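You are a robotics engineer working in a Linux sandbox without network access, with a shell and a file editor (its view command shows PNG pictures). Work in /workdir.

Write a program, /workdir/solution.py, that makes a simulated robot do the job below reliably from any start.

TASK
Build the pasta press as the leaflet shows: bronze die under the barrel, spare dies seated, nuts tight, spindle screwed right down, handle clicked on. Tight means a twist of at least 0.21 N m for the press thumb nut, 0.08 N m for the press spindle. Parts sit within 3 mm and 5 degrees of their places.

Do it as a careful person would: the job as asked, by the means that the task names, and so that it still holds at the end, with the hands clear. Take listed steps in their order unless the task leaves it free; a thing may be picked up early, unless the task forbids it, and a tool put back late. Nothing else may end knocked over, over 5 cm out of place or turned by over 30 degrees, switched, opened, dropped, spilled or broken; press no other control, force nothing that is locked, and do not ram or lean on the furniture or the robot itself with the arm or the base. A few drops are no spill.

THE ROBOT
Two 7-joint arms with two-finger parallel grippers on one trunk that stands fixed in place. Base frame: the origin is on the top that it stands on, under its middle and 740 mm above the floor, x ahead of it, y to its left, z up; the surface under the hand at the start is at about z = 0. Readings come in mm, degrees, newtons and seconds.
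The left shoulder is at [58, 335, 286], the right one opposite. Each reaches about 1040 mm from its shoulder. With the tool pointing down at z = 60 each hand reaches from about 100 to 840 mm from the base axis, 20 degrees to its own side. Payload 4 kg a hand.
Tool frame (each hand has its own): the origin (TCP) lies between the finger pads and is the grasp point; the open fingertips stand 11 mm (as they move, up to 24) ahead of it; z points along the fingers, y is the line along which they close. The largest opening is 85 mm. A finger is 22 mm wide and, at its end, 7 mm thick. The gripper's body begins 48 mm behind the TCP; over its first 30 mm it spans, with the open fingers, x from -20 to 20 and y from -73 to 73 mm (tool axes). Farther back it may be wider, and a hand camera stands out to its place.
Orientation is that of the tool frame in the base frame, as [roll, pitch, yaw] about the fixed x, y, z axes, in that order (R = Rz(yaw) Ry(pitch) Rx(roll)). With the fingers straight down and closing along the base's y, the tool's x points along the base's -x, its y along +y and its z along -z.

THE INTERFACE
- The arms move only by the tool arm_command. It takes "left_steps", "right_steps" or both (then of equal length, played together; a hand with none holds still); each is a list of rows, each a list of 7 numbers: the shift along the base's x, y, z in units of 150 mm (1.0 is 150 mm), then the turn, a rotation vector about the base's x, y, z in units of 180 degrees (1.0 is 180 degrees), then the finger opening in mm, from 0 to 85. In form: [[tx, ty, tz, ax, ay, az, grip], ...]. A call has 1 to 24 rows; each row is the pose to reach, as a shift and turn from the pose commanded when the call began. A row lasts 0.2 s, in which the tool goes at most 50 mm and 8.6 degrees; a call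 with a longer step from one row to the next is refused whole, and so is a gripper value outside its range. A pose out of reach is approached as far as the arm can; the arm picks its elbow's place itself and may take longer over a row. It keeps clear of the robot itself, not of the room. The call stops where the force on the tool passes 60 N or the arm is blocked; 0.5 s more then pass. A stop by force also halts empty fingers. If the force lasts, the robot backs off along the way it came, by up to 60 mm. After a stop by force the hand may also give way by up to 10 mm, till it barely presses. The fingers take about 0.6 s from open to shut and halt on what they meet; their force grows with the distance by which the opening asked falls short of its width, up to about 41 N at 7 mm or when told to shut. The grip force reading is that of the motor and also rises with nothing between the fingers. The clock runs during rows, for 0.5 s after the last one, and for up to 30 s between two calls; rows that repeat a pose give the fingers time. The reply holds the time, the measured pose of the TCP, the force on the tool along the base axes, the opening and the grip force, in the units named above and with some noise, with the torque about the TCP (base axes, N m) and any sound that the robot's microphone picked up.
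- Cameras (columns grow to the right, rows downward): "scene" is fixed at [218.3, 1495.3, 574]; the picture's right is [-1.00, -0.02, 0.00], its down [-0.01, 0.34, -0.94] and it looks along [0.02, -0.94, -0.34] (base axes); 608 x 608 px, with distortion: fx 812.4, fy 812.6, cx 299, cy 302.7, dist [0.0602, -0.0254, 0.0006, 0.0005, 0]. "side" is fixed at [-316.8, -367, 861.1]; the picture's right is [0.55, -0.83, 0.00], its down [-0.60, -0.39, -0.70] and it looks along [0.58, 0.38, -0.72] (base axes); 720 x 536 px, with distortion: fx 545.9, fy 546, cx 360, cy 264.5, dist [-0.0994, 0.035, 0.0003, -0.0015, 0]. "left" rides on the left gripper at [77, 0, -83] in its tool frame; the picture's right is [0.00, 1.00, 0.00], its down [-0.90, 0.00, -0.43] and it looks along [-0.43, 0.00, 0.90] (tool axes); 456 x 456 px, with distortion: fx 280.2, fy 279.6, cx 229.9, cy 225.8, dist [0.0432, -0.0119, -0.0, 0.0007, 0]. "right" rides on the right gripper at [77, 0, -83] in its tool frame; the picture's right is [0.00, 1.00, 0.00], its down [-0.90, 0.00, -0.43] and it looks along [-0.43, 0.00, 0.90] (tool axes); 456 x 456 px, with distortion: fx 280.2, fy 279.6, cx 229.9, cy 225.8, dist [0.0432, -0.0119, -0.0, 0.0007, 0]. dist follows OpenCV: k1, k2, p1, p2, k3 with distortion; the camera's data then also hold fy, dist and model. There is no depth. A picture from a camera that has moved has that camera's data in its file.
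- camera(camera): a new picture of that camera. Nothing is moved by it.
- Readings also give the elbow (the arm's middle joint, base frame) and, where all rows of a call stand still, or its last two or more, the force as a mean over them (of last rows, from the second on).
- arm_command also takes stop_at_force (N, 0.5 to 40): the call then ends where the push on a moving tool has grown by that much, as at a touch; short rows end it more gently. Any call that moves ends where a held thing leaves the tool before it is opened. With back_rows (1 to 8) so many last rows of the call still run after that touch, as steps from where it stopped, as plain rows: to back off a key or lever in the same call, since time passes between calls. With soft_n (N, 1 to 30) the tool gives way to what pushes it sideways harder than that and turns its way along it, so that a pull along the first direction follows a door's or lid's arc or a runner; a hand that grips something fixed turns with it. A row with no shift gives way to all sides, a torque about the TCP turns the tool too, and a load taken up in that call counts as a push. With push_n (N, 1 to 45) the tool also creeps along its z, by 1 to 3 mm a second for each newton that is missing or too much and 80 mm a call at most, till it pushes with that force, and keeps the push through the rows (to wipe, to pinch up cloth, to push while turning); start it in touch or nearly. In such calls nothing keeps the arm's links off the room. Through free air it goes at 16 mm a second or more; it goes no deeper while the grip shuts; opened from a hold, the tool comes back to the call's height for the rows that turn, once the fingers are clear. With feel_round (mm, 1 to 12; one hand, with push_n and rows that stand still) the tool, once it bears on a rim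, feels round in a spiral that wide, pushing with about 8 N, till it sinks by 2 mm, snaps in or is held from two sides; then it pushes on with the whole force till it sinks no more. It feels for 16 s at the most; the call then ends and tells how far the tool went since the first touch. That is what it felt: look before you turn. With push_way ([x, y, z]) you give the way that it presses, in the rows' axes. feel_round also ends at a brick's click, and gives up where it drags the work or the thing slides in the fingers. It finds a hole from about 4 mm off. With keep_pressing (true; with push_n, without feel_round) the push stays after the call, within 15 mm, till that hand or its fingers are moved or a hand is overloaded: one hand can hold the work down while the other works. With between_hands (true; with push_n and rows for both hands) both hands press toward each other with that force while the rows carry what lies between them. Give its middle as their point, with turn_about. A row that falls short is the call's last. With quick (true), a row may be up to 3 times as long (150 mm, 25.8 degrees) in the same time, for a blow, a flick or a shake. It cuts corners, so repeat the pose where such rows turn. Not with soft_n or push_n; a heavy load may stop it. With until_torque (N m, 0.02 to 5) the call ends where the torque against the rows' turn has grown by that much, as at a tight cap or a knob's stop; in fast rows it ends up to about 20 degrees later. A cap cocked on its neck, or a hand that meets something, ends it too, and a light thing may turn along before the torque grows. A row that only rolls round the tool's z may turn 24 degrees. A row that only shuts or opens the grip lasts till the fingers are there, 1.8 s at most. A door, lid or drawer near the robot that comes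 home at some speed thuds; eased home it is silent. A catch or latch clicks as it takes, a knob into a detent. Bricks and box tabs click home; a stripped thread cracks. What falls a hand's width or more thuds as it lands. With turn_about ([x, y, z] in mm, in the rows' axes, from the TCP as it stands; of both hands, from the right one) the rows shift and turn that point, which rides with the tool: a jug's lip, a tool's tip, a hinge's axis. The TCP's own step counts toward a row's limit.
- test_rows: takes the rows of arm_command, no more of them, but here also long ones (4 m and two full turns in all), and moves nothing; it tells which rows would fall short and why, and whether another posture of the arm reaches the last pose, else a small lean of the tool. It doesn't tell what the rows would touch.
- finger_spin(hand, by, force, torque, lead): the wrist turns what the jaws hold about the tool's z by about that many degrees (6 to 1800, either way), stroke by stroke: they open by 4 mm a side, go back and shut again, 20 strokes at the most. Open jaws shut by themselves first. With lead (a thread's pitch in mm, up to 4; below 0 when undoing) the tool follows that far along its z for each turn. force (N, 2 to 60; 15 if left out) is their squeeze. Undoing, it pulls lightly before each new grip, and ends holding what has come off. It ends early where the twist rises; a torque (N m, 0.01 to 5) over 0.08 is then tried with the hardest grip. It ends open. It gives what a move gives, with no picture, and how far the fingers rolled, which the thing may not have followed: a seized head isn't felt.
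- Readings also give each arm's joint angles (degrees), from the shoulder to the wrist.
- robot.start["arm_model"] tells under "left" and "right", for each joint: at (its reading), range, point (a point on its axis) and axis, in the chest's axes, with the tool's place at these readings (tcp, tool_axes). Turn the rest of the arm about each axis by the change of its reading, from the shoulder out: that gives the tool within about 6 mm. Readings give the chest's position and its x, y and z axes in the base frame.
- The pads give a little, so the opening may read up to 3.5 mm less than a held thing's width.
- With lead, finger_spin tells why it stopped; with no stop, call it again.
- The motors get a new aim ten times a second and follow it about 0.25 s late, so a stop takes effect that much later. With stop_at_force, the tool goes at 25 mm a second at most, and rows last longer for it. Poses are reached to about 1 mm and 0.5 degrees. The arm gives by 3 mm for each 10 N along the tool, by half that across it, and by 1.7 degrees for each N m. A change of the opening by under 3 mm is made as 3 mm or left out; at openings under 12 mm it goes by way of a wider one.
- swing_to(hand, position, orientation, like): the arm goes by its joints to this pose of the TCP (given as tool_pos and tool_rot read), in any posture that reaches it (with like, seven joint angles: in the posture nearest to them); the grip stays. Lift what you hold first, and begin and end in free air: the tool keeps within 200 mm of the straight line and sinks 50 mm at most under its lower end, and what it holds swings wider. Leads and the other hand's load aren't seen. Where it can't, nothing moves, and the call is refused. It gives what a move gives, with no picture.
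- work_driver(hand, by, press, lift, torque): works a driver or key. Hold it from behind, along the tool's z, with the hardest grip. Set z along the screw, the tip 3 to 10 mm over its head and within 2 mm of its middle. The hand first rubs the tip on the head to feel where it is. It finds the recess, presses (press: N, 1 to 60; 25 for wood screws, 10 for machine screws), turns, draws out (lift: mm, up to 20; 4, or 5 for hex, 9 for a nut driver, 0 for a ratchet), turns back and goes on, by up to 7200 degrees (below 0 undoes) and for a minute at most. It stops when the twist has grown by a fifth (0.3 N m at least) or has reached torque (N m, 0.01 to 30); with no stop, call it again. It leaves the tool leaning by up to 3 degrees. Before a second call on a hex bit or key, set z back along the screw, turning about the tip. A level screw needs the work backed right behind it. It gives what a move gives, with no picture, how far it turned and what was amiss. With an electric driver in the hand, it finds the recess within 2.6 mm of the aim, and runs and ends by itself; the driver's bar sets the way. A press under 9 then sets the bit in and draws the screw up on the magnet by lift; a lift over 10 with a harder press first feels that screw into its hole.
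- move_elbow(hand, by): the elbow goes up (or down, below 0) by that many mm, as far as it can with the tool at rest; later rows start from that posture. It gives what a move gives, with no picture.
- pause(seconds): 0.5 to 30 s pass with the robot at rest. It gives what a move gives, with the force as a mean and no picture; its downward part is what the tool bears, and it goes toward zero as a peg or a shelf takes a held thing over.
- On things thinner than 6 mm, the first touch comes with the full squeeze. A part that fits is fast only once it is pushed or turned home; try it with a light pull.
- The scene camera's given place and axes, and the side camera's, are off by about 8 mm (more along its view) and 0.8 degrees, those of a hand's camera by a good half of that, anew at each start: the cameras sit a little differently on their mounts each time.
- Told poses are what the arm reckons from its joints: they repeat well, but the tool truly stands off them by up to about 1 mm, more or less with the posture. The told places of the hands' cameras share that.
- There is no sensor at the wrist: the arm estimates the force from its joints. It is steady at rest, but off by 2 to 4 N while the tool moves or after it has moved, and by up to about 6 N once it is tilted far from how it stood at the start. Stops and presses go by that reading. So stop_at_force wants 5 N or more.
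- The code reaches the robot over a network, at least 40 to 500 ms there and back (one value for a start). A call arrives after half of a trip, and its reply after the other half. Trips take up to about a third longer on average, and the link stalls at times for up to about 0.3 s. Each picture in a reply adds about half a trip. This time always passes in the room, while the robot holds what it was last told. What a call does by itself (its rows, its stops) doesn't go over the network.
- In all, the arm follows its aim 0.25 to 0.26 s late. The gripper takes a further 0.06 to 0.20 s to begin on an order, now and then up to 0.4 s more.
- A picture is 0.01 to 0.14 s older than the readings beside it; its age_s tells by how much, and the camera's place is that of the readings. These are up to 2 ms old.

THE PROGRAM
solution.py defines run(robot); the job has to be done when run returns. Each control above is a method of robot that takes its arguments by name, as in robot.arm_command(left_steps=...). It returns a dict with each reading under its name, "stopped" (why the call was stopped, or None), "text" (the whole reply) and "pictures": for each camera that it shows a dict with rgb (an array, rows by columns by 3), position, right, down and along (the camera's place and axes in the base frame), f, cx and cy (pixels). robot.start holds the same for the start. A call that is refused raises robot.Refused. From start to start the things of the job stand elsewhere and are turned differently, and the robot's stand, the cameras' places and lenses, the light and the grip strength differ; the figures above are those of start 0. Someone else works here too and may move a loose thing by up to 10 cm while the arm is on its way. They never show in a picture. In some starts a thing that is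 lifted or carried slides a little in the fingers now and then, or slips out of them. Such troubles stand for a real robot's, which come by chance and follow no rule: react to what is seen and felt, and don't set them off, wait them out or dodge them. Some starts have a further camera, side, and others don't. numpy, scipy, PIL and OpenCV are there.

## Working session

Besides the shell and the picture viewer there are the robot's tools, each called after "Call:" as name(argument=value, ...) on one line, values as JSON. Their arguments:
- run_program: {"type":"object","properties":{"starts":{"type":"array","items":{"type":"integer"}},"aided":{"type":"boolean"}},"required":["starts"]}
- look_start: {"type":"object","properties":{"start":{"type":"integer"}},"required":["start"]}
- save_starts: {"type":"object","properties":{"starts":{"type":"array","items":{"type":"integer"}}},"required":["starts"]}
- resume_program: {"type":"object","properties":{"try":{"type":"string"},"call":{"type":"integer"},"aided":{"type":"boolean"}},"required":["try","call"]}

Start 0 reads:
time_s: 0.0
left_tool_pos: [495.4, 223.7, 273.1]
left_tool_rot: [-180.0, 0.0, -180.0]
left_ft_force: [0.0, 0.0, 0.0]
left_wrist_torque: [0.0, 0.0, 0.0]
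left_finger_gap: 85.1
left_finger_force: 0.0
left_joint angles: [-19.0, 29.2, -51.6, 86.0, 23.2, 76.1, 145.3]
left_elbow: [247.0, 403.1, 656.1]
right_tool_pos: [435.6, -147.2, 261.5]
right_tool_rot: [180.0, 0.0, -180.0]
right_ft_force: [0.0, 0.0, 0.0]
right_wrist_torque: [0.0, 0.0, 0.0]
right_finger_gap: 85.1
right_finger_force: 0.1
right_joint angles: [-0.9, 21.6, -37.3, 93.3, 13.7, 69.8, 140.7]
right_elbow: [211.2, -339.0, 677.9]
chest position: [0.2, 0.1, 286.0]
chest axes: [[1.0, 0.0, 0.0], [0.0, 1.0, 0.0], [0.0, 0.0, 1.0]]
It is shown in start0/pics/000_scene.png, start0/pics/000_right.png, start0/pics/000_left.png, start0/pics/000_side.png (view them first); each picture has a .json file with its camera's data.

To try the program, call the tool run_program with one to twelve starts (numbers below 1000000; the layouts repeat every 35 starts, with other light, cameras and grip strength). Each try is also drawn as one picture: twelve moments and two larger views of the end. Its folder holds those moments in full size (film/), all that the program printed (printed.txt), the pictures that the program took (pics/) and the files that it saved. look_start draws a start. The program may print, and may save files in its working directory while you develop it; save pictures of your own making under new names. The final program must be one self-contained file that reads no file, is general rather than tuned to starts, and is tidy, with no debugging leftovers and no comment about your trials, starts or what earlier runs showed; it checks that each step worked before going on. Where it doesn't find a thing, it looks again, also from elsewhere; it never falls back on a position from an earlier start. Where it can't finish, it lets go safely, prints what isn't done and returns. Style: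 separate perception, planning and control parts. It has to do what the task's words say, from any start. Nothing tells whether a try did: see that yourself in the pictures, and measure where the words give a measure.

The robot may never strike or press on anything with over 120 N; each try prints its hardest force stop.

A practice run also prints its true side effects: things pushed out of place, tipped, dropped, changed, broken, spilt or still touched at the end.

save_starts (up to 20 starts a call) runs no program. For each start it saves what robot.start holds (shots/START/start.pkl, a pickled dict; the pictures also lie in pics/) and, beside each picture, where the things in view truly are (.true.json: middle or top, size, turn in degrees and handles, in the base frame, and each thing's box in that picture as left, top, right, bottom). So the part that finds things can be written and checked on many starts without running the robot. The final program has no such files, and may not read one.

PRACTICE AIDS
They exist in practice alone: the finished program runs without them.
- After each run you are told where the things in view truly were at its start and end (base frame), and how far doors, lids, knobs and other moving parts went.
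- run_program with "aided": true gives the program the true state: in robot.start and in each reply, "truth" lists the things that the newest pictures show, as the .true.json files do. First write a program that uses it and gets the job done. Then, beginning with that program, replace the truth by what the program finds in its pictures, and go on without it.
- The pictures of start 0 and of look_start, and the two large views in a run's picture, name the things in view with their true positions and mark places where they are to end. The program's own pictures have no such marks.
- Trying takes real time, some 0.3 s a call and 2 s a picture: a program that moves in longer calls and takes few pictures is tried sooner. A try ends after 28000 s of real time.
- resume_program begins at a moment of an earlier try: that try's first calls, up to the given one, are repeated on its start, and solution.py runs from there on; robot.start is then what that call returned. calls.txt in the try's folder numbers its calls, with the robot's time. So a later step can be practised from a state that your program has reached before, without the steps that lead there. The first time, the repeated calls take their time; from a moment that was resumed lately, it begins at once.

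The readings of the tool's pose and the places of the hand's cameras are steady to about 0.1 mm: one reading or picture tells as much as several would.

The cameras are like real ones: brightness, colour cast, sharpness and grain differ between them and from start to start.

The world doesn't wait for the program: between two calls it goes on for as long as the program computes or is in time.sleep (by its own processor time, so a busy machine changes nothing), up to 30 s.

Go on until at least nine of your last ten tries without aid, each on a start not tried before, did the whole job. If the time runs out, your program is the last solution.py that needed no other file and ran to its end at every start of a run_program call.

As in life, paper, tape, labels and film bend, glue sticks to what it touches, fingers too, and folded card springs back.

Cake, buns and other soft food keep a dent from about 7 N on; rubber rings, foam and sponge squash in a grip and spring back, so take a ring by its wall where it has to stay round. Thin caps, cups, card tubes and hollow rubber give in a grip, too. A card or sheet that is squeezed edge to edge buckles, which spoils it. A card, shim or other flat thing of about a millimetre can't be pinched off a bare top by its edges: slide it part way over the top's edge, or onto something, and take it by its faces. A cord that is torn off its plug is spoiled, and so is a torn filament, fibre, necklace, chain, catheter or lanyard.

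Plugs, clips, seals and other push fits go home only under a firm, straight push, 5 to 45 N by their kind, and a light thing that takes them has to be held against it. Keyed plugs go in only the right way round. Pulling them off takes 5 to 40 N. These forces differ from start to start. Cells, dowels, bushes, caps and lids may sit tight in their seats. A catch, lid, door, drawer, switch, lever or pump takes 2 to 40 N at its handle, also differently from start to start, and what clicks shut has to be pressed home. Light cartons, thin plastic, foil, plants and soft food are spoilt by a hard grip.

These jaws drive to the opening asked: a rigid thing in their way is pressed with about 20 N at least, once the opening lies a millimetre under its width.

```bash
cd /workdir; ls -laR . | head -60; cat start0/pics/*.json; nproc; free -g; python3 -c "import numpy, scipy, cv2, PIL; print(numpy.__version__, scipy.__version__, cv2.__version__, PIL.__version__)"; python3 --version
```

```text
.:
total 16
drwxr-xr-x  4 agent agent 4096 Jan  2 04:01 .
drwxr-xr-x 22 root  root  4096 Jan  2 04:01 ..
drwxr-xr-x  2 agent agent 4096 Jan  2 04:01 pics
drwxr-xr-x  3 agent agent 4096 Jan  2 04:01 start0

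./pics:
total 8
drwxr-xr-x 2 agent agent 4096 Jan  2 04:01 .
drwxr-xr-x 4 agent agent 4096 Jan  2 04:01 ..

./start0:
total 12
drwxr-xr-x 3 agent agent 4096 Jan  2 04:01 .
drwxr-xr-x 4 agent agent 4096 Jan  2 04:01 ..
drwxr-xr-x 2 agent agent 4096 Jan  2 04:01 pics

./start0/pics:
total 1640
drwxr-xr-x 2 agent agent   4096 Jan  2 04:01 .
drwxr-xr-x 3 agent agent   4096 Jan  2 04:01 ..
-rw-r--r-- 1 agent agent    269 Jan  1  1970 000_left.json
-rw-r--r-- 1 agent agent 302184 Jan  1  1970 000_left.png
-rw-r--r-- 1 agent agent    269 Jan  1  1970 000_right.json
-rw-r--r-- 1 agent agent 297620 Jan  1  1970 000_right.png
-rw-r--r-- 1 agent agent    274 Jan  1  1970 000_scene.json
-rw-r--r-- 1 agent agent 428217 Jan  1  1970 000_scene.png
-rw-r--r-- 1 agent agent    273 Jan  1  1970 000_side.json
-rw-r--r-- 1 agent agent 619433 Jan  1  1970 000_side.png
{"position": [418.1, 224.0, 356.3], "right": [-0.0004, 1.0, 0.0016], "down": [0.9035, -0.0004, 0.4287], "along": [0.4287, 0.0017, -0.9035], "f": 280.2, "cx": 229.9, "cy": 225.8, "fy": 279.6, "dist": [0.0432, -0.0119, -0.0, 0.0007, 0], "model": "radial", "age_s": 0.138}{"position": [358.3, -146.4, 342.9], "right": [0.0008, 1.0, 0.0014], "down": [0.9039, -0.0013, 0.4276], "along": [0.4276, 0.0009, -0.9039], "f": 280.2, "cx": 229.9, "cy": 225.8, "fy": 279.6, "dist": [0.0432, -0.0119, -0.0, 0.0007, 0], "model": "radial", "age_s": 0.117}{"position": [218.3, 1495.3, 574.0], "right": [-0.9998, -0.0174, 0.0], "down": [-0.006, 0.3448, -0.9387], "along": [0.0163, -0.9385, -0.3448], "f": 812.4, "cx": 299.0, "cy": 302.7, "fy": 812.6, "dist": [0.0602, -0.0254, 0.0006, 0.0005, 0], "model": "radial", "age_s": 0.128}{"position": [-316.8, -367.0, 861.1], "right": [0.5502, -0.835, 0.0], "down": [-0.5971, -0.3934, -0.699], "along": [0.5837, 0.3846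, -0.7151], "f": 545.9, "cx": 360.0, "cy": 264.5, "fy": 546.0, "dist": [-0.0994, 0.035, 0.0003, -0.0015, 0], "model": "radial", "age_s": 0.111}2
               total        used        free      shared  buff/cache   available
Mem:               3           0           3           0           0           3
Swap:              0           0           0
2.3.5 1.16.1 4.12.0 12.3.0
Python 3.13.15
```

View /workdir/start0/pics/000_scene.png

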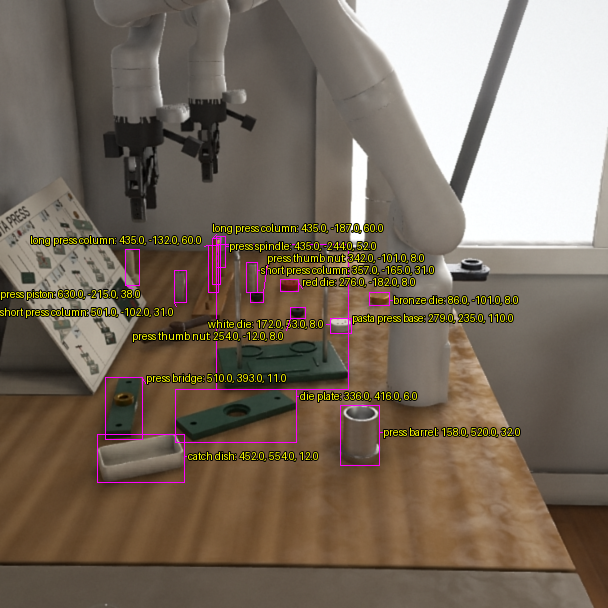

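View /workdir/start0/pics/000_side.png

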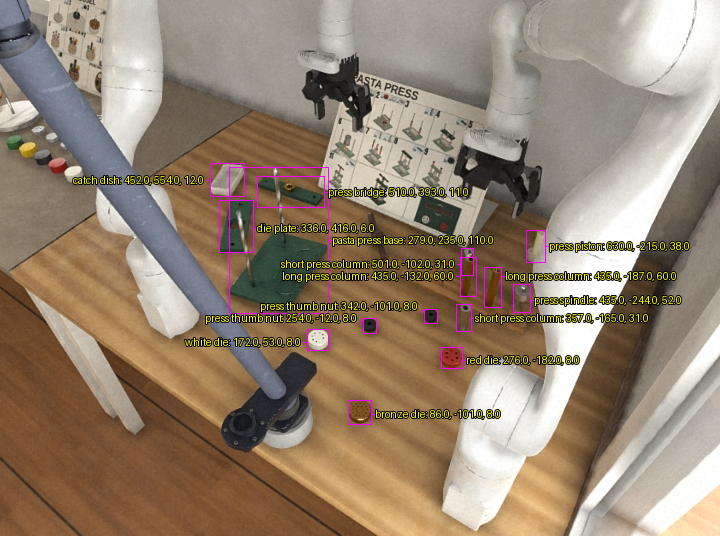

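View /workdir/start0/pics/000_left.png

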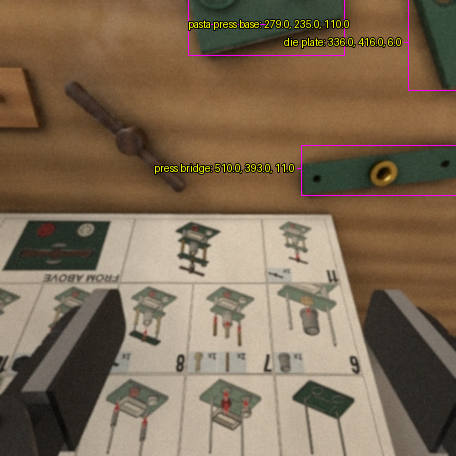

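View /workdir/start0/pics/000_right.png

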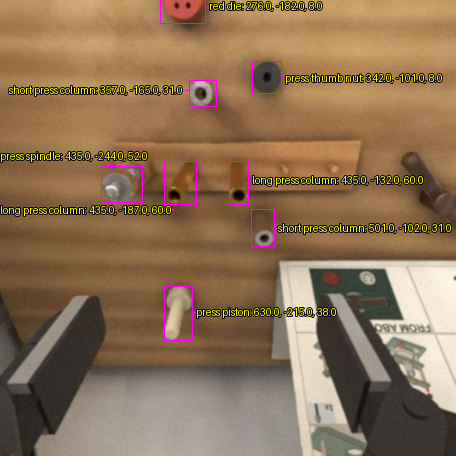

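Call:
save_starts(starts=[0,1,2,3,4,5,6,7,8,9,10,11,12,13,14,15,16,17,18,19])

```text
shots/0: start.pkl, pics/000_scene.true.json, pics/000_right.true.json, pics/000_left.true.json, pics/000_side.true.json
shots/1: start.pkl, pics/000_scene.true.json, pics/000_right.true.json, pics/000_left.true.json, pics/000_side.true.json
shots/2: start.pkl, pics/000_scene.true.json, pics/000_right.true.json, pics/000_left.true.json, pics/000_side.true.json
shots/3: start.pkl, pics/000_scene.true.json, pics/000_right.true.json, pics/000_left.true.json, pics/000_side.true.json
shots/4: start.pkl, pics/000_scene.true.json, pics/000_right.true.json, pics/000_left.true.json, pics/000_side.true.json
shots/5: start.pkl, pics/000_scene.true.json, pics/000_right.true.json, pics/000_left.true.json, pics/000_side.true.json
shots/6: start.pkl, pics/000_scene.true.json, pics/000_right.true.json, pics/000_left.true.json, pics/000_side.true.json
shots/7: start.pkl, pics/000_scene.true.json, pics/000_right.true.json, pics/000_left.true.json, pics/000_side.true.json
shots/8: start.pkl, pics/000_scene.true.json, pics/000_right.true.json, pics/000_left.true.json, pics/000_side.true.json
shots/9: start.pkl, pics/000_scene.true.json, pics/000_right.true.json, pics/000_left.true.json, pics/000_side.true.json
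shots/10: start.pkl, pics/000_scene.true.json, pics/000_right.true.json, pics/000_left.true.json, pics/000_side.true.json
shots/11: start.pkl, pics/000_scene.true.json, pics/000_right.true.json, pics/000_left.true.json, pics/000_side.true.json
shots/12: start.pkl, pics/000_scene.true.json, pics/000_right.true.json, pics/000_left.true.json, pics/000_side.true.json
shots/13: start.pkl, pics/000_scene.true.json, pics/000_right.true.json, pics/000_left.true.json, pics/000_side.true.json
shots/14: start.pkl, pics/000_scene.true.json, pics/000_right.true.json, pics/000_left.true.json, pics/000_side.true.json
shots/15: start.pkl, pics/000_scene.true.json, pics/000_right.true.json, pics/000_left.true.json, pics/000_side.true.json
shots/16: start.pkl, pics/000_scene.true.json, pics/000_right.true.json, pics/000_left.true.json, pics/000_side.true.json
shots/17: start.pkl, pics/000_scene.true.json, pics/000_right.true.json, pics/000_left.true.json, pics/000_side.true.json
shots/18: start.pkl, pics/000_scene.true.json, pics/000_right.true.json, pics/000_left.true.json, pics/000_side.true.json
shots/19: start.pkl, pics/000_scene.true.json, pics/000_right.true.json, pics/000_left.true.json, pics/000_side.true.json
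```

```bash
cd /workdir; ls -R shots | head -40; cat shots/0/pics/*side*.true.json; python3 -c "
import pickle
d=pickle.load(open('shots/0/start.pkl','rb'))
for k,v in d.items():
    if k!='pictures': print(k,':',v)
for k,v in d['pictures'].items(): print(k,{a:(b if a!='rgb' else b.shape) for a,b in v.items()})
"
```

```text
shots:
0
1
10
11
12
13
14
15
16
17
18
19
2
3
4
5
6
7
8
9

shots/0:
pics
start.pkl

shots/0/pics:
000_left.json
000_left.png
000_left.true.json
000_right.json
000_right.png
000_right.true.json
000_scene.json
000_scene.png
000_scene.true.json
000_side.json
000_side.png
000_side.true.json

{"time_s": 0.0, "things": [{"name": "pasta press base", "centre": [279.0, 235.0, 110.0], "size": [204.0, 138.0, 220.0], "yaw": 12.0, "tilt": 0, "foot_top_z": [0.0, 220.0], "box": [229, 167, 328, 313]}, {"name": "catch dish", "centre": [452.0, 554.0, 12.0], "size": [106.0, 56.0, 24.0], "yaw": -158.0, "tilt": 0, "foot_top_z": [0.0, 24.0], "box": [210, 163, 244, 196]}, {"name": "white die", "centre": [172.0, 53.0, 8.0], "size": [40.0, 40.0, 15.0], "yaw": 157.0, "tilt": 0, "foot_top_z": [0.0, 15.0], "box": [307, 329, 328, 350]}, {"name": "red die", "centre": [276.0, -182.0, 8.0], "size": [40.0, 40.0, 15.0], "yaw": 151.0, "tilt": 0, "foot_top_z": [0.0, 15.0], "box": [441, 347, 462, 368]}, {"name": "short press column", "centre": [357.0, -165.0, 31.0], "size": [20.0, 19.0, 62.0], "yaw": -69.0, "tilt": 0, "foot_top_z": [0.0, 62.0], "box": [456, 304, 471, 331]}, {"name": "long press column", "centre": [435.0, -132.0, 60.0], "size": [16.0, 15.0, 100.0], "yaw": -90.0, "tilt": 0, "foot_top_z": [10.0, 110.0], "box": [460, 257, 476, 296]}, {"name": "short press column", "centre": [501.0, -102.0, 31.0], "size": [20.0, 19.0, 62.0], "yaw": 87.0, "tilt": 0, "foot_top_z": [0.0, 62.0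], "box": [461, 248, 473, 275]}, {"name": "long press column", "centre": [435.0, -187.0, 60.0], "size": [16.0, 15.0, 100.0], "yaw": -90.0, "tilt": 0, "foot_top_z": [10.0, 110.0], "box": [484, 267, 501, 307]}, {"name": "die plate", "centre": [336.0, 416.0, 6.0], "size": [176.0, 56.0, 12.0], "yaw": -145.0, "tilt": 0, "foot_top_z": [0.0, 12.0], "box": [219, 200, 253, 252]}, {"name": "bronze die", "centre": [86.0, -101.0, 8.0], "size": [40.0, 40.0, 15.0], "yaw": -117.0, "tilt": 0, "foot_top_z": [0.0, 15.0], "box": [348, 400, 371, 424]}, {"name": "press barrel", "centre": [158.0, 520.0, 32.0], "size": [54.0, 53.0, 64.0], "yaw": 127.0, "tilt": 0, "foot_top_z": [0.0, 64.0]}, {"name": "press piston", "centre": [630.0, -215.0, 38.0], "size": [36.0, 36.0, 75.0], "yaw": 50.0, "tilt": 0, "foot_top_z": [0.0, 75.0], "box": [526, 230, 545, 262]}, {"name": "press bridge", "centre": [510.0, 393.0, 11.0], "size": [176.0, 36.0, 22.0], "yaw": -83.0, "tilt": 0, "foot_top_z": [0.0, 22.0], "box": [257, 176, 324, 207]}, {"name": "press thumb nut", "centre": [254.0, -12.0, 8.0], "size": [28.0, 27.0, 15.0], "yaw": -3.0, "tilt": 0, "foot_top_z": [0.0, 15.0], "box": [363, 318, 376, 333]}, {"name": "press thumb nut", "centre": [342.0, -101.0, 8.0], "size": [28.0, 27.0, 15.0], "yaw": -179.0, "tilt": 0, "foot_top_z": [0.0, 15.0], "box": [424, 309, 437, 323]}, {"name": "press spindle", "centre": [435.0, -244.0, 52.0], "size": [28.0, 28.0, 96.0], "yaw": -90.0, "tilt": 0, "foot_top_z": [4.0, 100.0], "box": [513, 284, 530, 312]}]}stopped : None
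text : time_s: 0.0
left_tool_pos: [495.4, 223.7, 273.1]
left_tool_rot: [-180.0, 0.0, -180.0]
left_ft_force: [0.0, 0.0, 0.0]
left_wrist_torque: [0.0, 0.0, 0.0]
left_finger_gap: 85.1
left_finger_force: 0.0
left_joint angles: [-19.0, 29.2, -51.6, 86.0, 23.2, 76.1, 145.3]
left_elbow: [247.0, 403.1, 656.1]
right_tool_pos: [435.6, -147.2, 261.5]
right_tool_rot: [180.0, 0.0, -180.0]
right_ft_force: [0.0, 0.0, 0.0]
right_wrist_torque: [0.0, 0.0, 0.0]
right_finger_gap: 85.1
right_finger_force: 0.1
right_joint angles: [-0.9, 21.6, -37.3, 93.3, 13.7, 69.8, 140.7]
right_elbow: [211.2, -339.0, 677.9]
chest position: [0.2, 0.1, 286.0]
chest axes: [[1.0, 0.0, 0.0], [0.0, 1.0, 0.0], [0.0, 0.0, 1.0]]
time_s : 0.0
left_tool_pos : [495.4, 223.7, 273.1]
left_tool_rot : [-180.0, 0.0, -180.0]
left_ft_force : [0.0, 0.0, 0.0]
left_wrist_torque : [0.0, 0.0, 0.0]
left_finger_gap : 85.1
left_finger_force : 0.0
left_joint angles : [-19.0, 29.2, -51.6, 86.0, 23.2, 76.1, 145.3]
left_elbow : [247.0, 403.1, 656.1]
right_tool_pos : [435.6, -147.2, 261.5]
right_tool_rot : [180.0, 0.0, -180.0]
right_ft_force : [0.0, 0.0, 0.0]
right_wrist_torque : [0.0, 0.0, 0.0]
right_finger_gap : 85.1
right_finger_force : 0.1
right_joint angles : [-0.9, 21.6, -37.3, 93.3, 13.7, 69.8, 140.7]
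right_elbow : [211.2, -339.0, 677.9]
chest position : [0.2, 0.1, 286.0]
chest axes : [[1.0, 0.0, 0.0], [0.0, 1.0, 0.0], [0.0, 0.0, 1.0]]
arm_model : {'left': {'at': [-18.98, 29.15, -51.56, 85.97, 23.16, 76.06, 145.35], 'range': [[-175.0, 175.0], [-126.0, 126.0], [-175.0, 175.0], [2.0, 145.0], [-175.0, 175.0], [-117.0, 117.0], [-175.0, 175.0]], 'point': [[60.0, 330.0, -128.3], [58.3, 335.1, 0.0], [153.1, 374.4, 183.8], [247.2, 402.6, 369.9], [410.8, 282.5, 322.2], [495.3, 223.9, 296.7], [495.2, 223.8, 129.2]], 'axis': [[0.0, 0.0, -1.0], [-0.3253, 0.9456, 0.0], [0.4606, 0.1584, 0.8733], [0.4446, 0.8104, -0.3815], [0.7987, -0.5515, -0.2407], [0.5683, 0.8228, 0.0002], [0.0003, 0.0, -1.0]], 'slides': [False, False, False, False, False, False, False], 'tcp': [495.3, 223.8, -12.8], 'tool_axes': [[-1.0, -0.0004, -0.0003], [-0.0004, 1.0, 0.0], [0.0003, 0.0, -1.0]]}, 'right': {'at': [-0.93, 21.59, -37.29, 93.34, 13.72, 69.77, 140.75], 'range': [[-175.0, 175.0], [-126.0, 126.0], [-175.0, 175.0], [2.0, 145.0], [-175.0, 175.0], [-117.0, 117.0], [-175.0, 175.0]], 'point': [[60.0, -330.0, -128.3], [59.9, -335.4, 0.0], [137.2, -343.0, 195.7], [211.1, -339.1, 392.7], [359.1, -210.4, 321.9], [435.9, -147.4, 285.2], [435.7, -147.3, 117.7]], 'axis': [[0.0, 0.0, 1.0], [0.0162, 0.9999, 0.0], [-0.3679, 0.006, -0.9298], [-0.5504, 0.8046, 0.2229], [-0.7267, -0.5931, 0.3465], [-0.6322, 0.7748, 0.0004], [0.0008, 0.0001, 1.0]], 'slides': [False, False, False, False, False, False, False], 'tcp': [435.6, -147.3, -24.3], 'tool_axes': [[-1.0, 0.0007, 0.0008], [0.0007, 1.0, -0.0001], [-0.0008, -0.0001, -1.0]]}}
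scene {'position': array([ 218.3, 1495.3,  574. ]), 'right': array([-0.9998, -0.0174,  0.    ]), 'down': array([-0.006 ,  0.3448, -0.9387]), 'along': array([ 0.0163, -0.9385, -0.3448]), 'f': 812.4, 'cx': 299.0, 'cy': 302.7, 'fy': 812.6, 'dist': array([ 0.0602, -0.0254,  0.0006,  0.0005,  0.    ]), 'model': 'radial', 'age_s': 0.128, 'rgb': (608, 608, 3)}
right {'position': array([ 358.3, -146.4,  342.9]), 'right': array([8.0e-04, 1.0e+00, 1.4e-03]), 'down': array([ 0.9039, -0.0013,  0.4276]), 'along': array([ 4.276e-01,  9.000e-04, -9.039e-01]), 'f': 280.2, 'cx': 229.9, 'cy': 225.8, 'fy': 279.6, 'dist': array([ 0.0432, -0.0119, -0.    ,  0.0007,  0.    ]), 'model': 'radial', 'age_s': 0.117, 'rgb': (456, 456, 3)}
left {'position': array([418.1, 224. , 356.3]), 'right': array([-4.0e-04,  1.0e+00,  1.6e-03]), 'down': array([ 9.035e-01, -4.000e-04,  4.287e-01]), 'along': array([ 0.4287,  0.0017, -0.9035]), 'f': 280.2, 'cx': 229.9, 'cy': 225.8, 'fy': 279.6, 'dist': array([ 0.0432, -0.0119, -0.    ,  0.0007,  0.    ]), 'model': 'radial', 'age_s': 0.138, 'rgb': (456, 456, 3)}
side {'position': array([-316.8, -367. ,  861.1]), 'right': array([ 0.5502, -0.835 ,  0.    ]), 'down': array([-0.5971, -0.3934, -0.699 ]), 'along': array([ 0.5837,  0.3846, -0.7151]), 'f': 545.9, 'cx': 360.0, 'cy': 264.5, 'fy': 546.0, 'dist': array([-0.0994,  0.035 ,  0.0003, -0.0015,  0.    ]), 'model': 'radial', 'age_s': 0.111, 'rgb': (536, 720, 3)}
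```

Call:
save_starts(starts=[20,21,22,23,24,25,26,27,28,29,30,31,32,33,34])

```text
shots/20: start.pkl, pics/000_scene.true.json, pics/000_right.true.json, pics/000_left.true.json, pics/000_side.true.json
shots/21: start.pkl, pics/000_scene.true.json, pics/000_right.true.json, pics/000_left.true.json, pics/000_side.true.json
shots/22: start.pkl, pics/000_scene.true.json, pics/000_right.true.json, pics/000_left.true.json, pics/000_side.true.json
shots/23: start.pkl, pics/000_scene.true.json, pics/000_right.true.json, pics/000_left.true.json, pics/000_side.true.json
shots/24: start.pkl, pics/000_scene.true.json, pics/000_right.true.json, pics/000_left.true.json, pics/000_side.true.json
shots/25: start.pkl, pics/000_scene.true.json, pics/000_right.true.json, pics/000_left.true.json, pics/000_side.true.json
shots/26: start.pkl, pics/000_scene.true.json, pics/000_right.true.json, pics/000_left.true.json, pics/000_side.true.json
shots/27: start.pkl, pics/000_scene.true.json, pics/000_right.true.json, pics/000_left.true.json, pics/000_side.true.json
shots/28: start.pkl, pics/000_scene.true.json, pics/000_right.true.json, pics/000_left.true.json, pics/000_side.true.json
shots/29: start.pkl, pics/000_scene.true.json, pics/000_right.true.json, pics/000_left.true.json, pics/000_side.true.json
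shots/30: start.pkl, pics/000_scene.true.json, pics/000_right.true.json, pics/000_left.true.json, pics/000_side.true.json
shots/31: start.pkl, pics/000_scene.true.json, pics/000_right.true.json, pics/000_left.true.json, pics/000_side.true.json
shots/32: start.pkl, pics/000_scene.true.json, pics/000_right.true.json, pics/000_left.true.json, pics/000_side.true.json
shots/33: start.pkl, pics/000_scene.true.json, pics/000_right.true.json, pics/000_left.true.json, pics/000_side.true.json
shots/34: start.pkl, pics/000_scene.true.json, pics/000_right.true.json, pics/000_left.true.json, pics/000_side.true.json
```

```bash
cd /workdir; mkdir -p dev view; cat > dev/layouts.py <<'E'
import json,glob,pickle,sys
for s in range(35):
    T={}
    try: d=pickle.load(open(f'shots/{s}/start.pkl','rb'))
    except: continue
    seen=[]
    for f in glob.glob(f'shots/{s}/pics/*.true.json'):
        for t in json.load(open(f))['things']:
            k=(t['name'],tuple(t['centre']))
            if k not in seen: seen.append(k); T[k]=t
    print('==',s,d['left_tool_pos'],d['right_tool_pos'],list(d['pictures']),d['chest position'])
    if s<int(sys.argv[1]):
        for k in sorted(T): t=T[k]; print('   ',t['name'],t['centre'],t['size'],t['yaw'],t['tilt'],t['foot_top_z'],[x for x in t if x not in('name','centre','size','yaw','tilt','foot_top_z','box')])
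E
python3 dev/layouts.py 5
```

```text
== 0 [495.4, 223.7, 273.1] [435.6, -147.2, 261.5] ['scene', 'right', 'left', 'side'] [0.2, 0.1, 286.0]
    bronze die [86.0, -101.0, 8.0] [40.0, 40.0, 15.0] -117.0 0 [0.0, 15.0] []
    catch dish [452.0, 554.0, 12.0] [106.0, 56.0, 24.0] -158.0 0 [0.0, 24.0] []
    die plate [336.0, 416.0, 6.0] [176.0, 56.0, 12.0] -145.0 0 [0.0, 12.0] []
    long press column [435.0, -187.0, 60.0] [16.0, 15.0, 100.0] -90.0 0 [10.0, 110.0] []
    long press column [435.0, -132.0, 60.0] [16.0, 15.0, 100.0] -90.0 0 [10.0, 110.0] []
    pasta press base [279.0, 235.0, 110.0] [204.0, 138.0, 220.0] 12.0 0 [0.0, 220.0] []
    press barrel [158.0, 520.0, 32.0] [54.0, 53.0, 64.0] 127.0 0 [0.0, 64.0] []
    press bridge [510.0, 393.0, 11.0] [176.0, 36.0, 22.0] -83.0 0 [0.0, 22.0] []
    press piston [630.0, -215.0, 38.0] [36.0, 36.0, 75.0] 50.0 0 [0.0, 75.0] []
    press spindle [435.0, -244.0, 52.0] [28.0, 28.0, 96.0] -90.0 0 [4.0, 100.0] []
    press thumb nut [254.0, -12.0, 8.0] [28.0, 27.0, 15.0] -3.0 0 [0.0, 15.0] []
    press thumb nut [342.0, -101.0, 8.0] [28.0, 27.0, 15.0] -179.0 0 [0.0, 15.0] []
    red die [276.0, -182.0, 8.0] [40.0, 40.0, 15.0] 151.0 0 [0.0, 15.0] []
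    short press column [357.0, -165.0, 31.0] [20.0, 19.0, 62.0] -69.0 0 [0.0, 62.0] []
    short press column [501.0, -102.0, 31.0] [20.0, 19.0, 62.0] 87.0 0 [0.0, 62.0] []
    white die [172.0, 53.0, 8.0] [40.0, 40.0, 15.0] 157.0 0 [0.0, 15.0] []
== 1 [436.1, 145.1, 340.6] [423.2, -180.8, 257.9] ['scene', 'right', 'left', 'side'] [-0.0, 0.0, 285.9]
    bronze die [189.0, -118.0, 8.0] [40.0, 40.0, 15.0] 158.0 0 [0.0, 15.0] []
    catch dish [484.0, 466.0, 12.0] [106.0, 56.0, 24.0] 102.0 0 [0.0, 24.0] []
    die plate [301.0, 480.0, 6.0] [176.0, 56.0, 12.0] -104.0 0 [0.0, 12.0] []
    long press column [495.0, -149.0, 60.0] [16.0, 15.0, 100.0] -90.0 0 [10.0, 110.0] []
    long press column [496.0, -204.0, 60.0] [16.0, 15.0, 100.0] -90.0 0 [10.0, 110.0] []
    pasta press base [303.0, 150.0, 110.0] [204.0, 138.0, 220.0] -1.0 0 [0.0, 220.0] []
    press barrel [183.0, 466.0, 32.0] [54.0, 53.0, 64.0] -107.0 0 [0.0, 64.0] []
    press bridge [410.0, 318.0, 11.0] [176.0, 36.0, 22.0] -9.0 0 [0.0, 22.0] []
    press piston [369.0, -199.0, 38.0] [36.0, 36.0, 75.0] 130.0 0 [0.0, 75.0] []
    press spindle [341.0, -327.0, 12.0] [28.0, 28.0, 96.0] 30.0 84 [-13.0, 37.0] []
    press thumb nut [356.0, -36.0, 8.0] [28.0, 27.0, 15.0] -98.0 0 [0.0, 15.0] []
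    press thumb nut [414.0, 30.0, 8.0] [28.0, 27.0, 15.0] -68.0 0 [0.0, 15.0] []
    red die [296.0, -208.0, 8.0] [40.0, 40.0, 15.0] 170.0 0 [0.0, 15.0] []
    short press column [199.0, 32.0, 31.0] [20.0, 19.0, 62.0] -17.0 0 [0.0, 62.0] []
    short press column [248.0, 52.0, 31.0] [20.0, 19.0, 62.0] -101.0 0 [0.0, 62.0] []
    white die [78.0, 46.0, 8.0] [40.0, 40.0, 15.0] 103.0 0 [0.0, 15.0] []
== 2 [375.5, 20.5, 261.8] [471.7, -350.2, 331.2] ['scene', 'right', 'left', 'side'] [-0.1, -0.1, 285.6]
    bronze die [129.0, -239.0, 8.0] [40.0, 40.0, 15.0] -136.0 0 [0.0, 15.0] []
    catch dish [500.0, 372.0, 12.0] [106.0, 56.0, 24.0] 173.0 0 [0.0, 24.0] []
    die plate [215.0, 232.0, 6.0] [176.0, 56.0, 12.0] 38.0 0 [0.0, 12.0] []
    long press column [451.0, -272.0, 60.0] [16.0, 15.0, 100.0] -89.0 0 [10.0, 110.0] []
    long press column [452.0, -327.0, 60.0] [16.0, 15.0, 100.0] -89.0 0 [10.0, 110.0] []
    pasta press base [291.0, 24.0, 110.0] [204.0, 138.0, 220.0] -13.0 0 [0.0, 220.0] []
    press barrel [357.0, 340.0, 32.0] [54.0, 53.0, 64.0] 137.0 0 [0.0, 64.0] []
    press bridge [356.0, 524.0, 11.0] [176.0, 36.0, 22.0] -125.0 0 [0.0, 22.0] []
    press piston [257.0, -209.0, 38.0] [36.0, 36.0, 75.0] 116.0 0 [0.0, 75.0] []
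    press spindle [405.0, -433.0, 15.0] [28.0, 28.0, 96.0] -74.0 92 [-3.0, 33.0] []
    press thumb nut [229.0, -103.0, 8.0] [28.0, 27.0, 15.0] 148.0 0 [0.0, 15.0] []
    press thumb nut [345.0, -118.0, 8.0] [28.0, 27.0, 15.0] -82.0 0 [0.0, 15.0] []
    red die [175.0, -385.0, 8.0] [40.0, 40.0, 15.0] -91.0 0 [0.0, 15.0] []
    short press column [454.0, -97.0, 31.0] [20.0, 19.0, 62.0] -157.0 0 [0.0, 62.0] []
    short press column [491.0, -49.0, 31.0] [20.0, 19.0, 62.0] 64.0 0 [0.0, 62.0] []
    white die [151.0, -123.0, 8.0] [40.0, 40.0, 15.0] -144.0 0 [0.0, 15.0] []
== 3 [429.6, 164.9, 344.2] [403.6, -220.9, 306.0] ['scene', 'right', 'left', 'side'] [-0.2, 0.1, 285.7]
    bronze die [268.0, -62.0, 8.0] [40.0, 40.0, 15.0] -97.0 0 [0.0, 15.0] []
    catch dish [442.0, 329.0, 12.0] [106.0, 56.0, 24.0] 58.0 0 [0.0, 24.0] []
    die plate [305.0, 507.0, 6.0] [176.0, 56.0, 12.0] 175.0 0 [0.0, 12.0] []
    long press column [455.0, -104.0, 60.0] [16.0, 15.0, 100.0] -85.0 0 [10.0, 110.0] []
    long press column [460.0, -158.0, 60.0] [16.0, 15.0, 100.0] -85.0 0 [10.0, 110.0] []
    pasta press base [265.0, 139.0, 110.0] [204.0, 138.0, 220.0] -17.0 0 [0.0, 220.0] []
    press barrel [234.0, 312.0, 32.0] [54.0, 53.0, 64.0] 141.0 0 [0.0, 64.0] []
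    press bridge [345.0, 365.0, 11.0] [176.0, 36.0, 22.0] -95.0 0 [0.0, 22.0] []
    press piston [416.0, -322.0, 38.0] [36.0, 36.0, 75.0] 31.0 0 [0.0, 75.0] []
    press spindle [334.0, -191.0, 12.0] [28.0, 28.0, 96.0] -72.0 84 [-13.0, 37.0] []
    press thumb nut [334.0, -66.0, 8.0] [28.0, 27.0, 15.0] -97.0 0 [0.0, 15.0] []
    press thumb nut [380.0, -15.0, 8.0] [28.0, 27.0, 15.0] 91.0 0 [0.0, 15.0] []
    red die [69.0, -178.0, 8.0] [40.0, 40.0, 15.0] 19.0 0 [0.0, 15.0] []
    short press column [261.0, -302.0, 31.0] [20.0, 19.0, 62.0] -142.0 0 [0.0, 62.0] []
    short press column [446.0, -35.0, 41.0] [20.0, 19.0, 62.0] -106.0 0 [10.0, 72.0] []
    white die [189.0, -50.0, 8.0] [40.0, 40.0, 15.0] 42.0 0 [0.0, 15.0] []
== 4 [542.6, -22.9, 292.4] [408.0, -552.1, 354.6] ['scene', 'right', 'left', 'side'] [-0.0, 0.1, 285.7]
    bronze die [188.0, -295.0, 8.0] [40.0, 40.0, 15.0] -122.0 0 [0.0, 15.0] []
    catch dish [416.0, 113.0, 12.0] [106.0, 56.0, 24.0] -178.0 0 [0.0, 24.0] []
    die plate [279.0, 318.0, 6.0] [176.0, 56.0, 12.0] 107.0 0 [0.0, 12.0] []
    long press column [389.0, -319.0, 60.0] [16.0, 15.0, 100.0] -85.0 0 [10.0, 110.0] []
    long press column [393.0, -374.0, 60.0] [16.0, 15.0, 100.0] -85.0 0 [10.0, 110.0] []
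    pasta press base [249.0, -6.0, 110.0] [204.0, 138.0, 220.0] 104.0 0 [0.0, 220.0] []
    press barrel [464.0, 264.0, 32.0] [54.0, 53.0, 64.0] -176.0 0 [0.0, 64.0] []
    press bridge [93.0, -85.0, 11.0] [176.0, 36.0, 22.0] 91.0 0 [0.0, 22.0] []
    press piston [194.0, -426.0, 38.0] [36.0, 36.0, 75.0] -13.0 0 [0.0, 75.0] []
    press spindle [361.0, -415.0, 16.0] [28.0, 28.0, 96.0] 80.0 93 [-1.0, 33.0] []
    press thumb nut [252.0, -187.0, 8.0] [28.0, 27.0, 15.0] 53.0 0 [0.0, 15.0] []
    press thumb nut [318.0, -266.0, 8.0] [28.0, 27.0, 15.0] -96.0 0 [0.0, 15.0] []
    red die [98.0, -221.0, 8.0] [40.0, 40.0, 15.0] 26.0 0 [0.0, 15.0] []
    short press column [243.0, -325.0, 31.0] [20.0, 19.0, 62.0] -74.0 0 [0.0, 62.0] []
    short press column [515.0, -311.0, 31.0] [20.0, 19.0, 62.0] -73.0 0 [0.0, 62.0] []
    white die [170.0, -170.0, 8.0] [40.0, 40.0, 15.0] 55.0 0 [0.0, 15.0] []
== 5 [451.1, 90.1, 265.3] [454.4, -298.5, 249.0] ['scene', 'right', 'left', 'side'] [0.2, 0.0, 285.8]
== 6 [441.5, 317.0, 258.1] [441.0, -129.4, 332.3] ['scene', 'right', 'left', 'side'] [-0.1, -0.0, 285.8]
== 7 [539.5, -65.1, 323.2] [386.8, -503.0, 321.3] ['scene', 'right', 'left', 'side'] [0.1, -0.2, 285.7]
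== 8 [374.7, -32.0, 264.5] [352.2, -518.6, 350.2] ['scene', 'right', 'left', 'side'] [-0.3, 0.3, 285.7]
== 9 [453.0, 76.6, 331.0] [417.3, -348.3, 260.8] ['scene', 'right', 'left', 'side'] [-0.1, -0.1, 285.7]
== 10 [372.9, -48.4, 275.5] [346.2, -532.6, 350.7] ['scene', 'right', 'left', 'side'] [-0.1, 0.1, 285.8]
== 11 [536.4, 86.2, 339.7] [407.8, -212.8, 346.9] ['scene', 'right', 'left', 'side'] [-0.0, -0.1, 285.9]
== 12 [542.9, -13.1, 293.8] [465.3, -533.0, 290.9] ['scene', 'right', 'left', 'side'] [0.1, 0.1, 285.8]
== 13 [418.6, 190.9, 279.3] [395.5, -234.6, 335.6] ['scene', 'right', 'left', 'side'] [-0.1, 0.0, 285.8]
== 14 [447.9, 104.7, 291.0] [375.6, -264.9, 333.0] ['scene', 'right', 'left', 'side'] [0.3, -0.1, 285.6]
== 15 [402.0, 223.7, 311.0] [494.9, -224.8, 262.2] ['scene', 'right', 'left', 'side'] [0.1, -0.0, 285.8]
== 16 [363.4, 97.2, 344.7] [495.9, -222.9, 296.5] ['scene', 'right', 'left', 'side'] [0.1, -0.1, 285.8]
== 17 [446.1, 111.4, 309.8] [503.4, -284.1, 255.0] ['scene', 'right', 'left', 'side'] [-0.2, 0.1, 286.0]
== 18 [431.1, 160.0, 300.0] [408.8, -210.4, 316.6] ['scene', 'right', 'left', 'side'] [0.0, 0.2, 285.7]
== 19 [403.7, 220.0, 334.1] [446.8, -110.0, 323.3] ['scene', 'right', 'left', 'side'] [0.0, 0.0, 285.7]
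== 20 [536.7, -85.0, 279.9] [416.4, -506.4, 317.8] ['scene', 'right', 'left', 'side'] [0.2, 0.0, 285.9]
== 21 [375.5, 16.3, 252.9] [434.4, -326.4, 282.4] ['scene', 'right', 'left', 'side'] [0.0, 0.0, 285.8]
== 22 [580.1, 23.3, 246.7] [480.1, -434.1, 257.5] ['scene', 'right', 'left', 'side'] [-0.1, 0.0, 285.8]
== 23 [444.1, 313.3, 275.7] [430.4, -162.2, 272.2] ['scene', 'right', 'left', 'side'] [-0.1, 0.1, 285.7]
== 24 [540.8, 49.7, 334.7] [422.9, -463.0, 354.2] ['scene', 'right', 'left', 'side'] [-0.2, 0.1, 285.7]
== 25 [542.8, -15.7, 315.6] [431.9, -484.5, 260.6] ['scene', 'right', 'left', 'side'] [-0.1, 0.0, 286.0]
== 26 [541.4, 38.8, 317.8] [529.4, -408.0, 244.6] ['scene', 'right', 'left', 'side'] [-0.1, -0.1, 285.7]
== 27 [541.1, -50.5, 297.1] [409.2, -631.5, 272.8] ['scene', 'right', 'left', 'side'] [0.0, -0.0, 285.9]
== 28 [543.2, -16.1, 318.1] [469.0, -505.8, 292.1] ['scene', 'right', 'left', 'side'] [-0.0, 0.0, 285.8]
== 29 [427.2, 169.8, 326.3] [432.3, -156.4, 289.9] ['scene', 'right', 'left', 'side'] [0.1, -0.1, 286.0]
== 30 [537.1, 78.6, 341.1] [396.5, -371.7, 287.1] ['scene', 'right', 'left', 'side'] [-0.1, -0.1, 285.7]
== 31 [542.8, 21.3, 336.6] [463.5, -416.4, 329.5] ['scene', 'right', 'left', 'side'] [-0.2, 0.0, 286.0]
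== 32 [373.2, -51.2, 353.8] [390.2, -491.1, 323.7] ['scene', 'right', 'left', 'side'] [0.2, 0.1, 285.8]
== 33 [428.0, 167.2, 339.3] [433.9, -152.4, 321.1] ['scene', 'right', 'left', 'side'] [-0.1, -0.0, 285.7]
== 34 [536.8, -86.8, 255.1] [404.0, -498.4, 266.6] ['scene', 'right', 'left', 'side'] [-0.2, 0.0, 285.6]
```

```bash
cd /workdir; cat > dev/mosaic.py <<'E'
import pickle,sys,numpy as np,cv2
from PIL import Image
cam=sys.argv[1]; ss=[int(a) for a in sys.argv[3:]]
ims=[]
for s in ss:
    d=pickle.load(open(f'shots/{s}/start.pkl','rb'))
    im=d['pictures'][cam]['rgb'].copy()
    cv2.putText(im,str(s),(5,25),0,0.9,(255,0,0),2)
    ims.append(im)
n=int(sys.argv[2])
while len(ims)%n: ims.append(np.zeros_like(ims[0]))
H=max(i.shape[0] for i in ims);W=max(i.shape[1] for i in ims)
ims=[np.pad(i,((0,H-i.shape[0]),(0,W-i.shape[1]),(0,0))) for i in ims]
Image.fromarray(np.vstack([np.hstack(ims[i:i+n]) for i in range(0,len(ims),n)])).save('view/m.png')
E
python3 dev/mosaic.py side 2 1 2 3 4; cp view/m.png view/m1.png;  python3 dev/mosaic.py side 2 7 8 10 12; cp view/m.png view/m2.png
```

```text
(no output)
```

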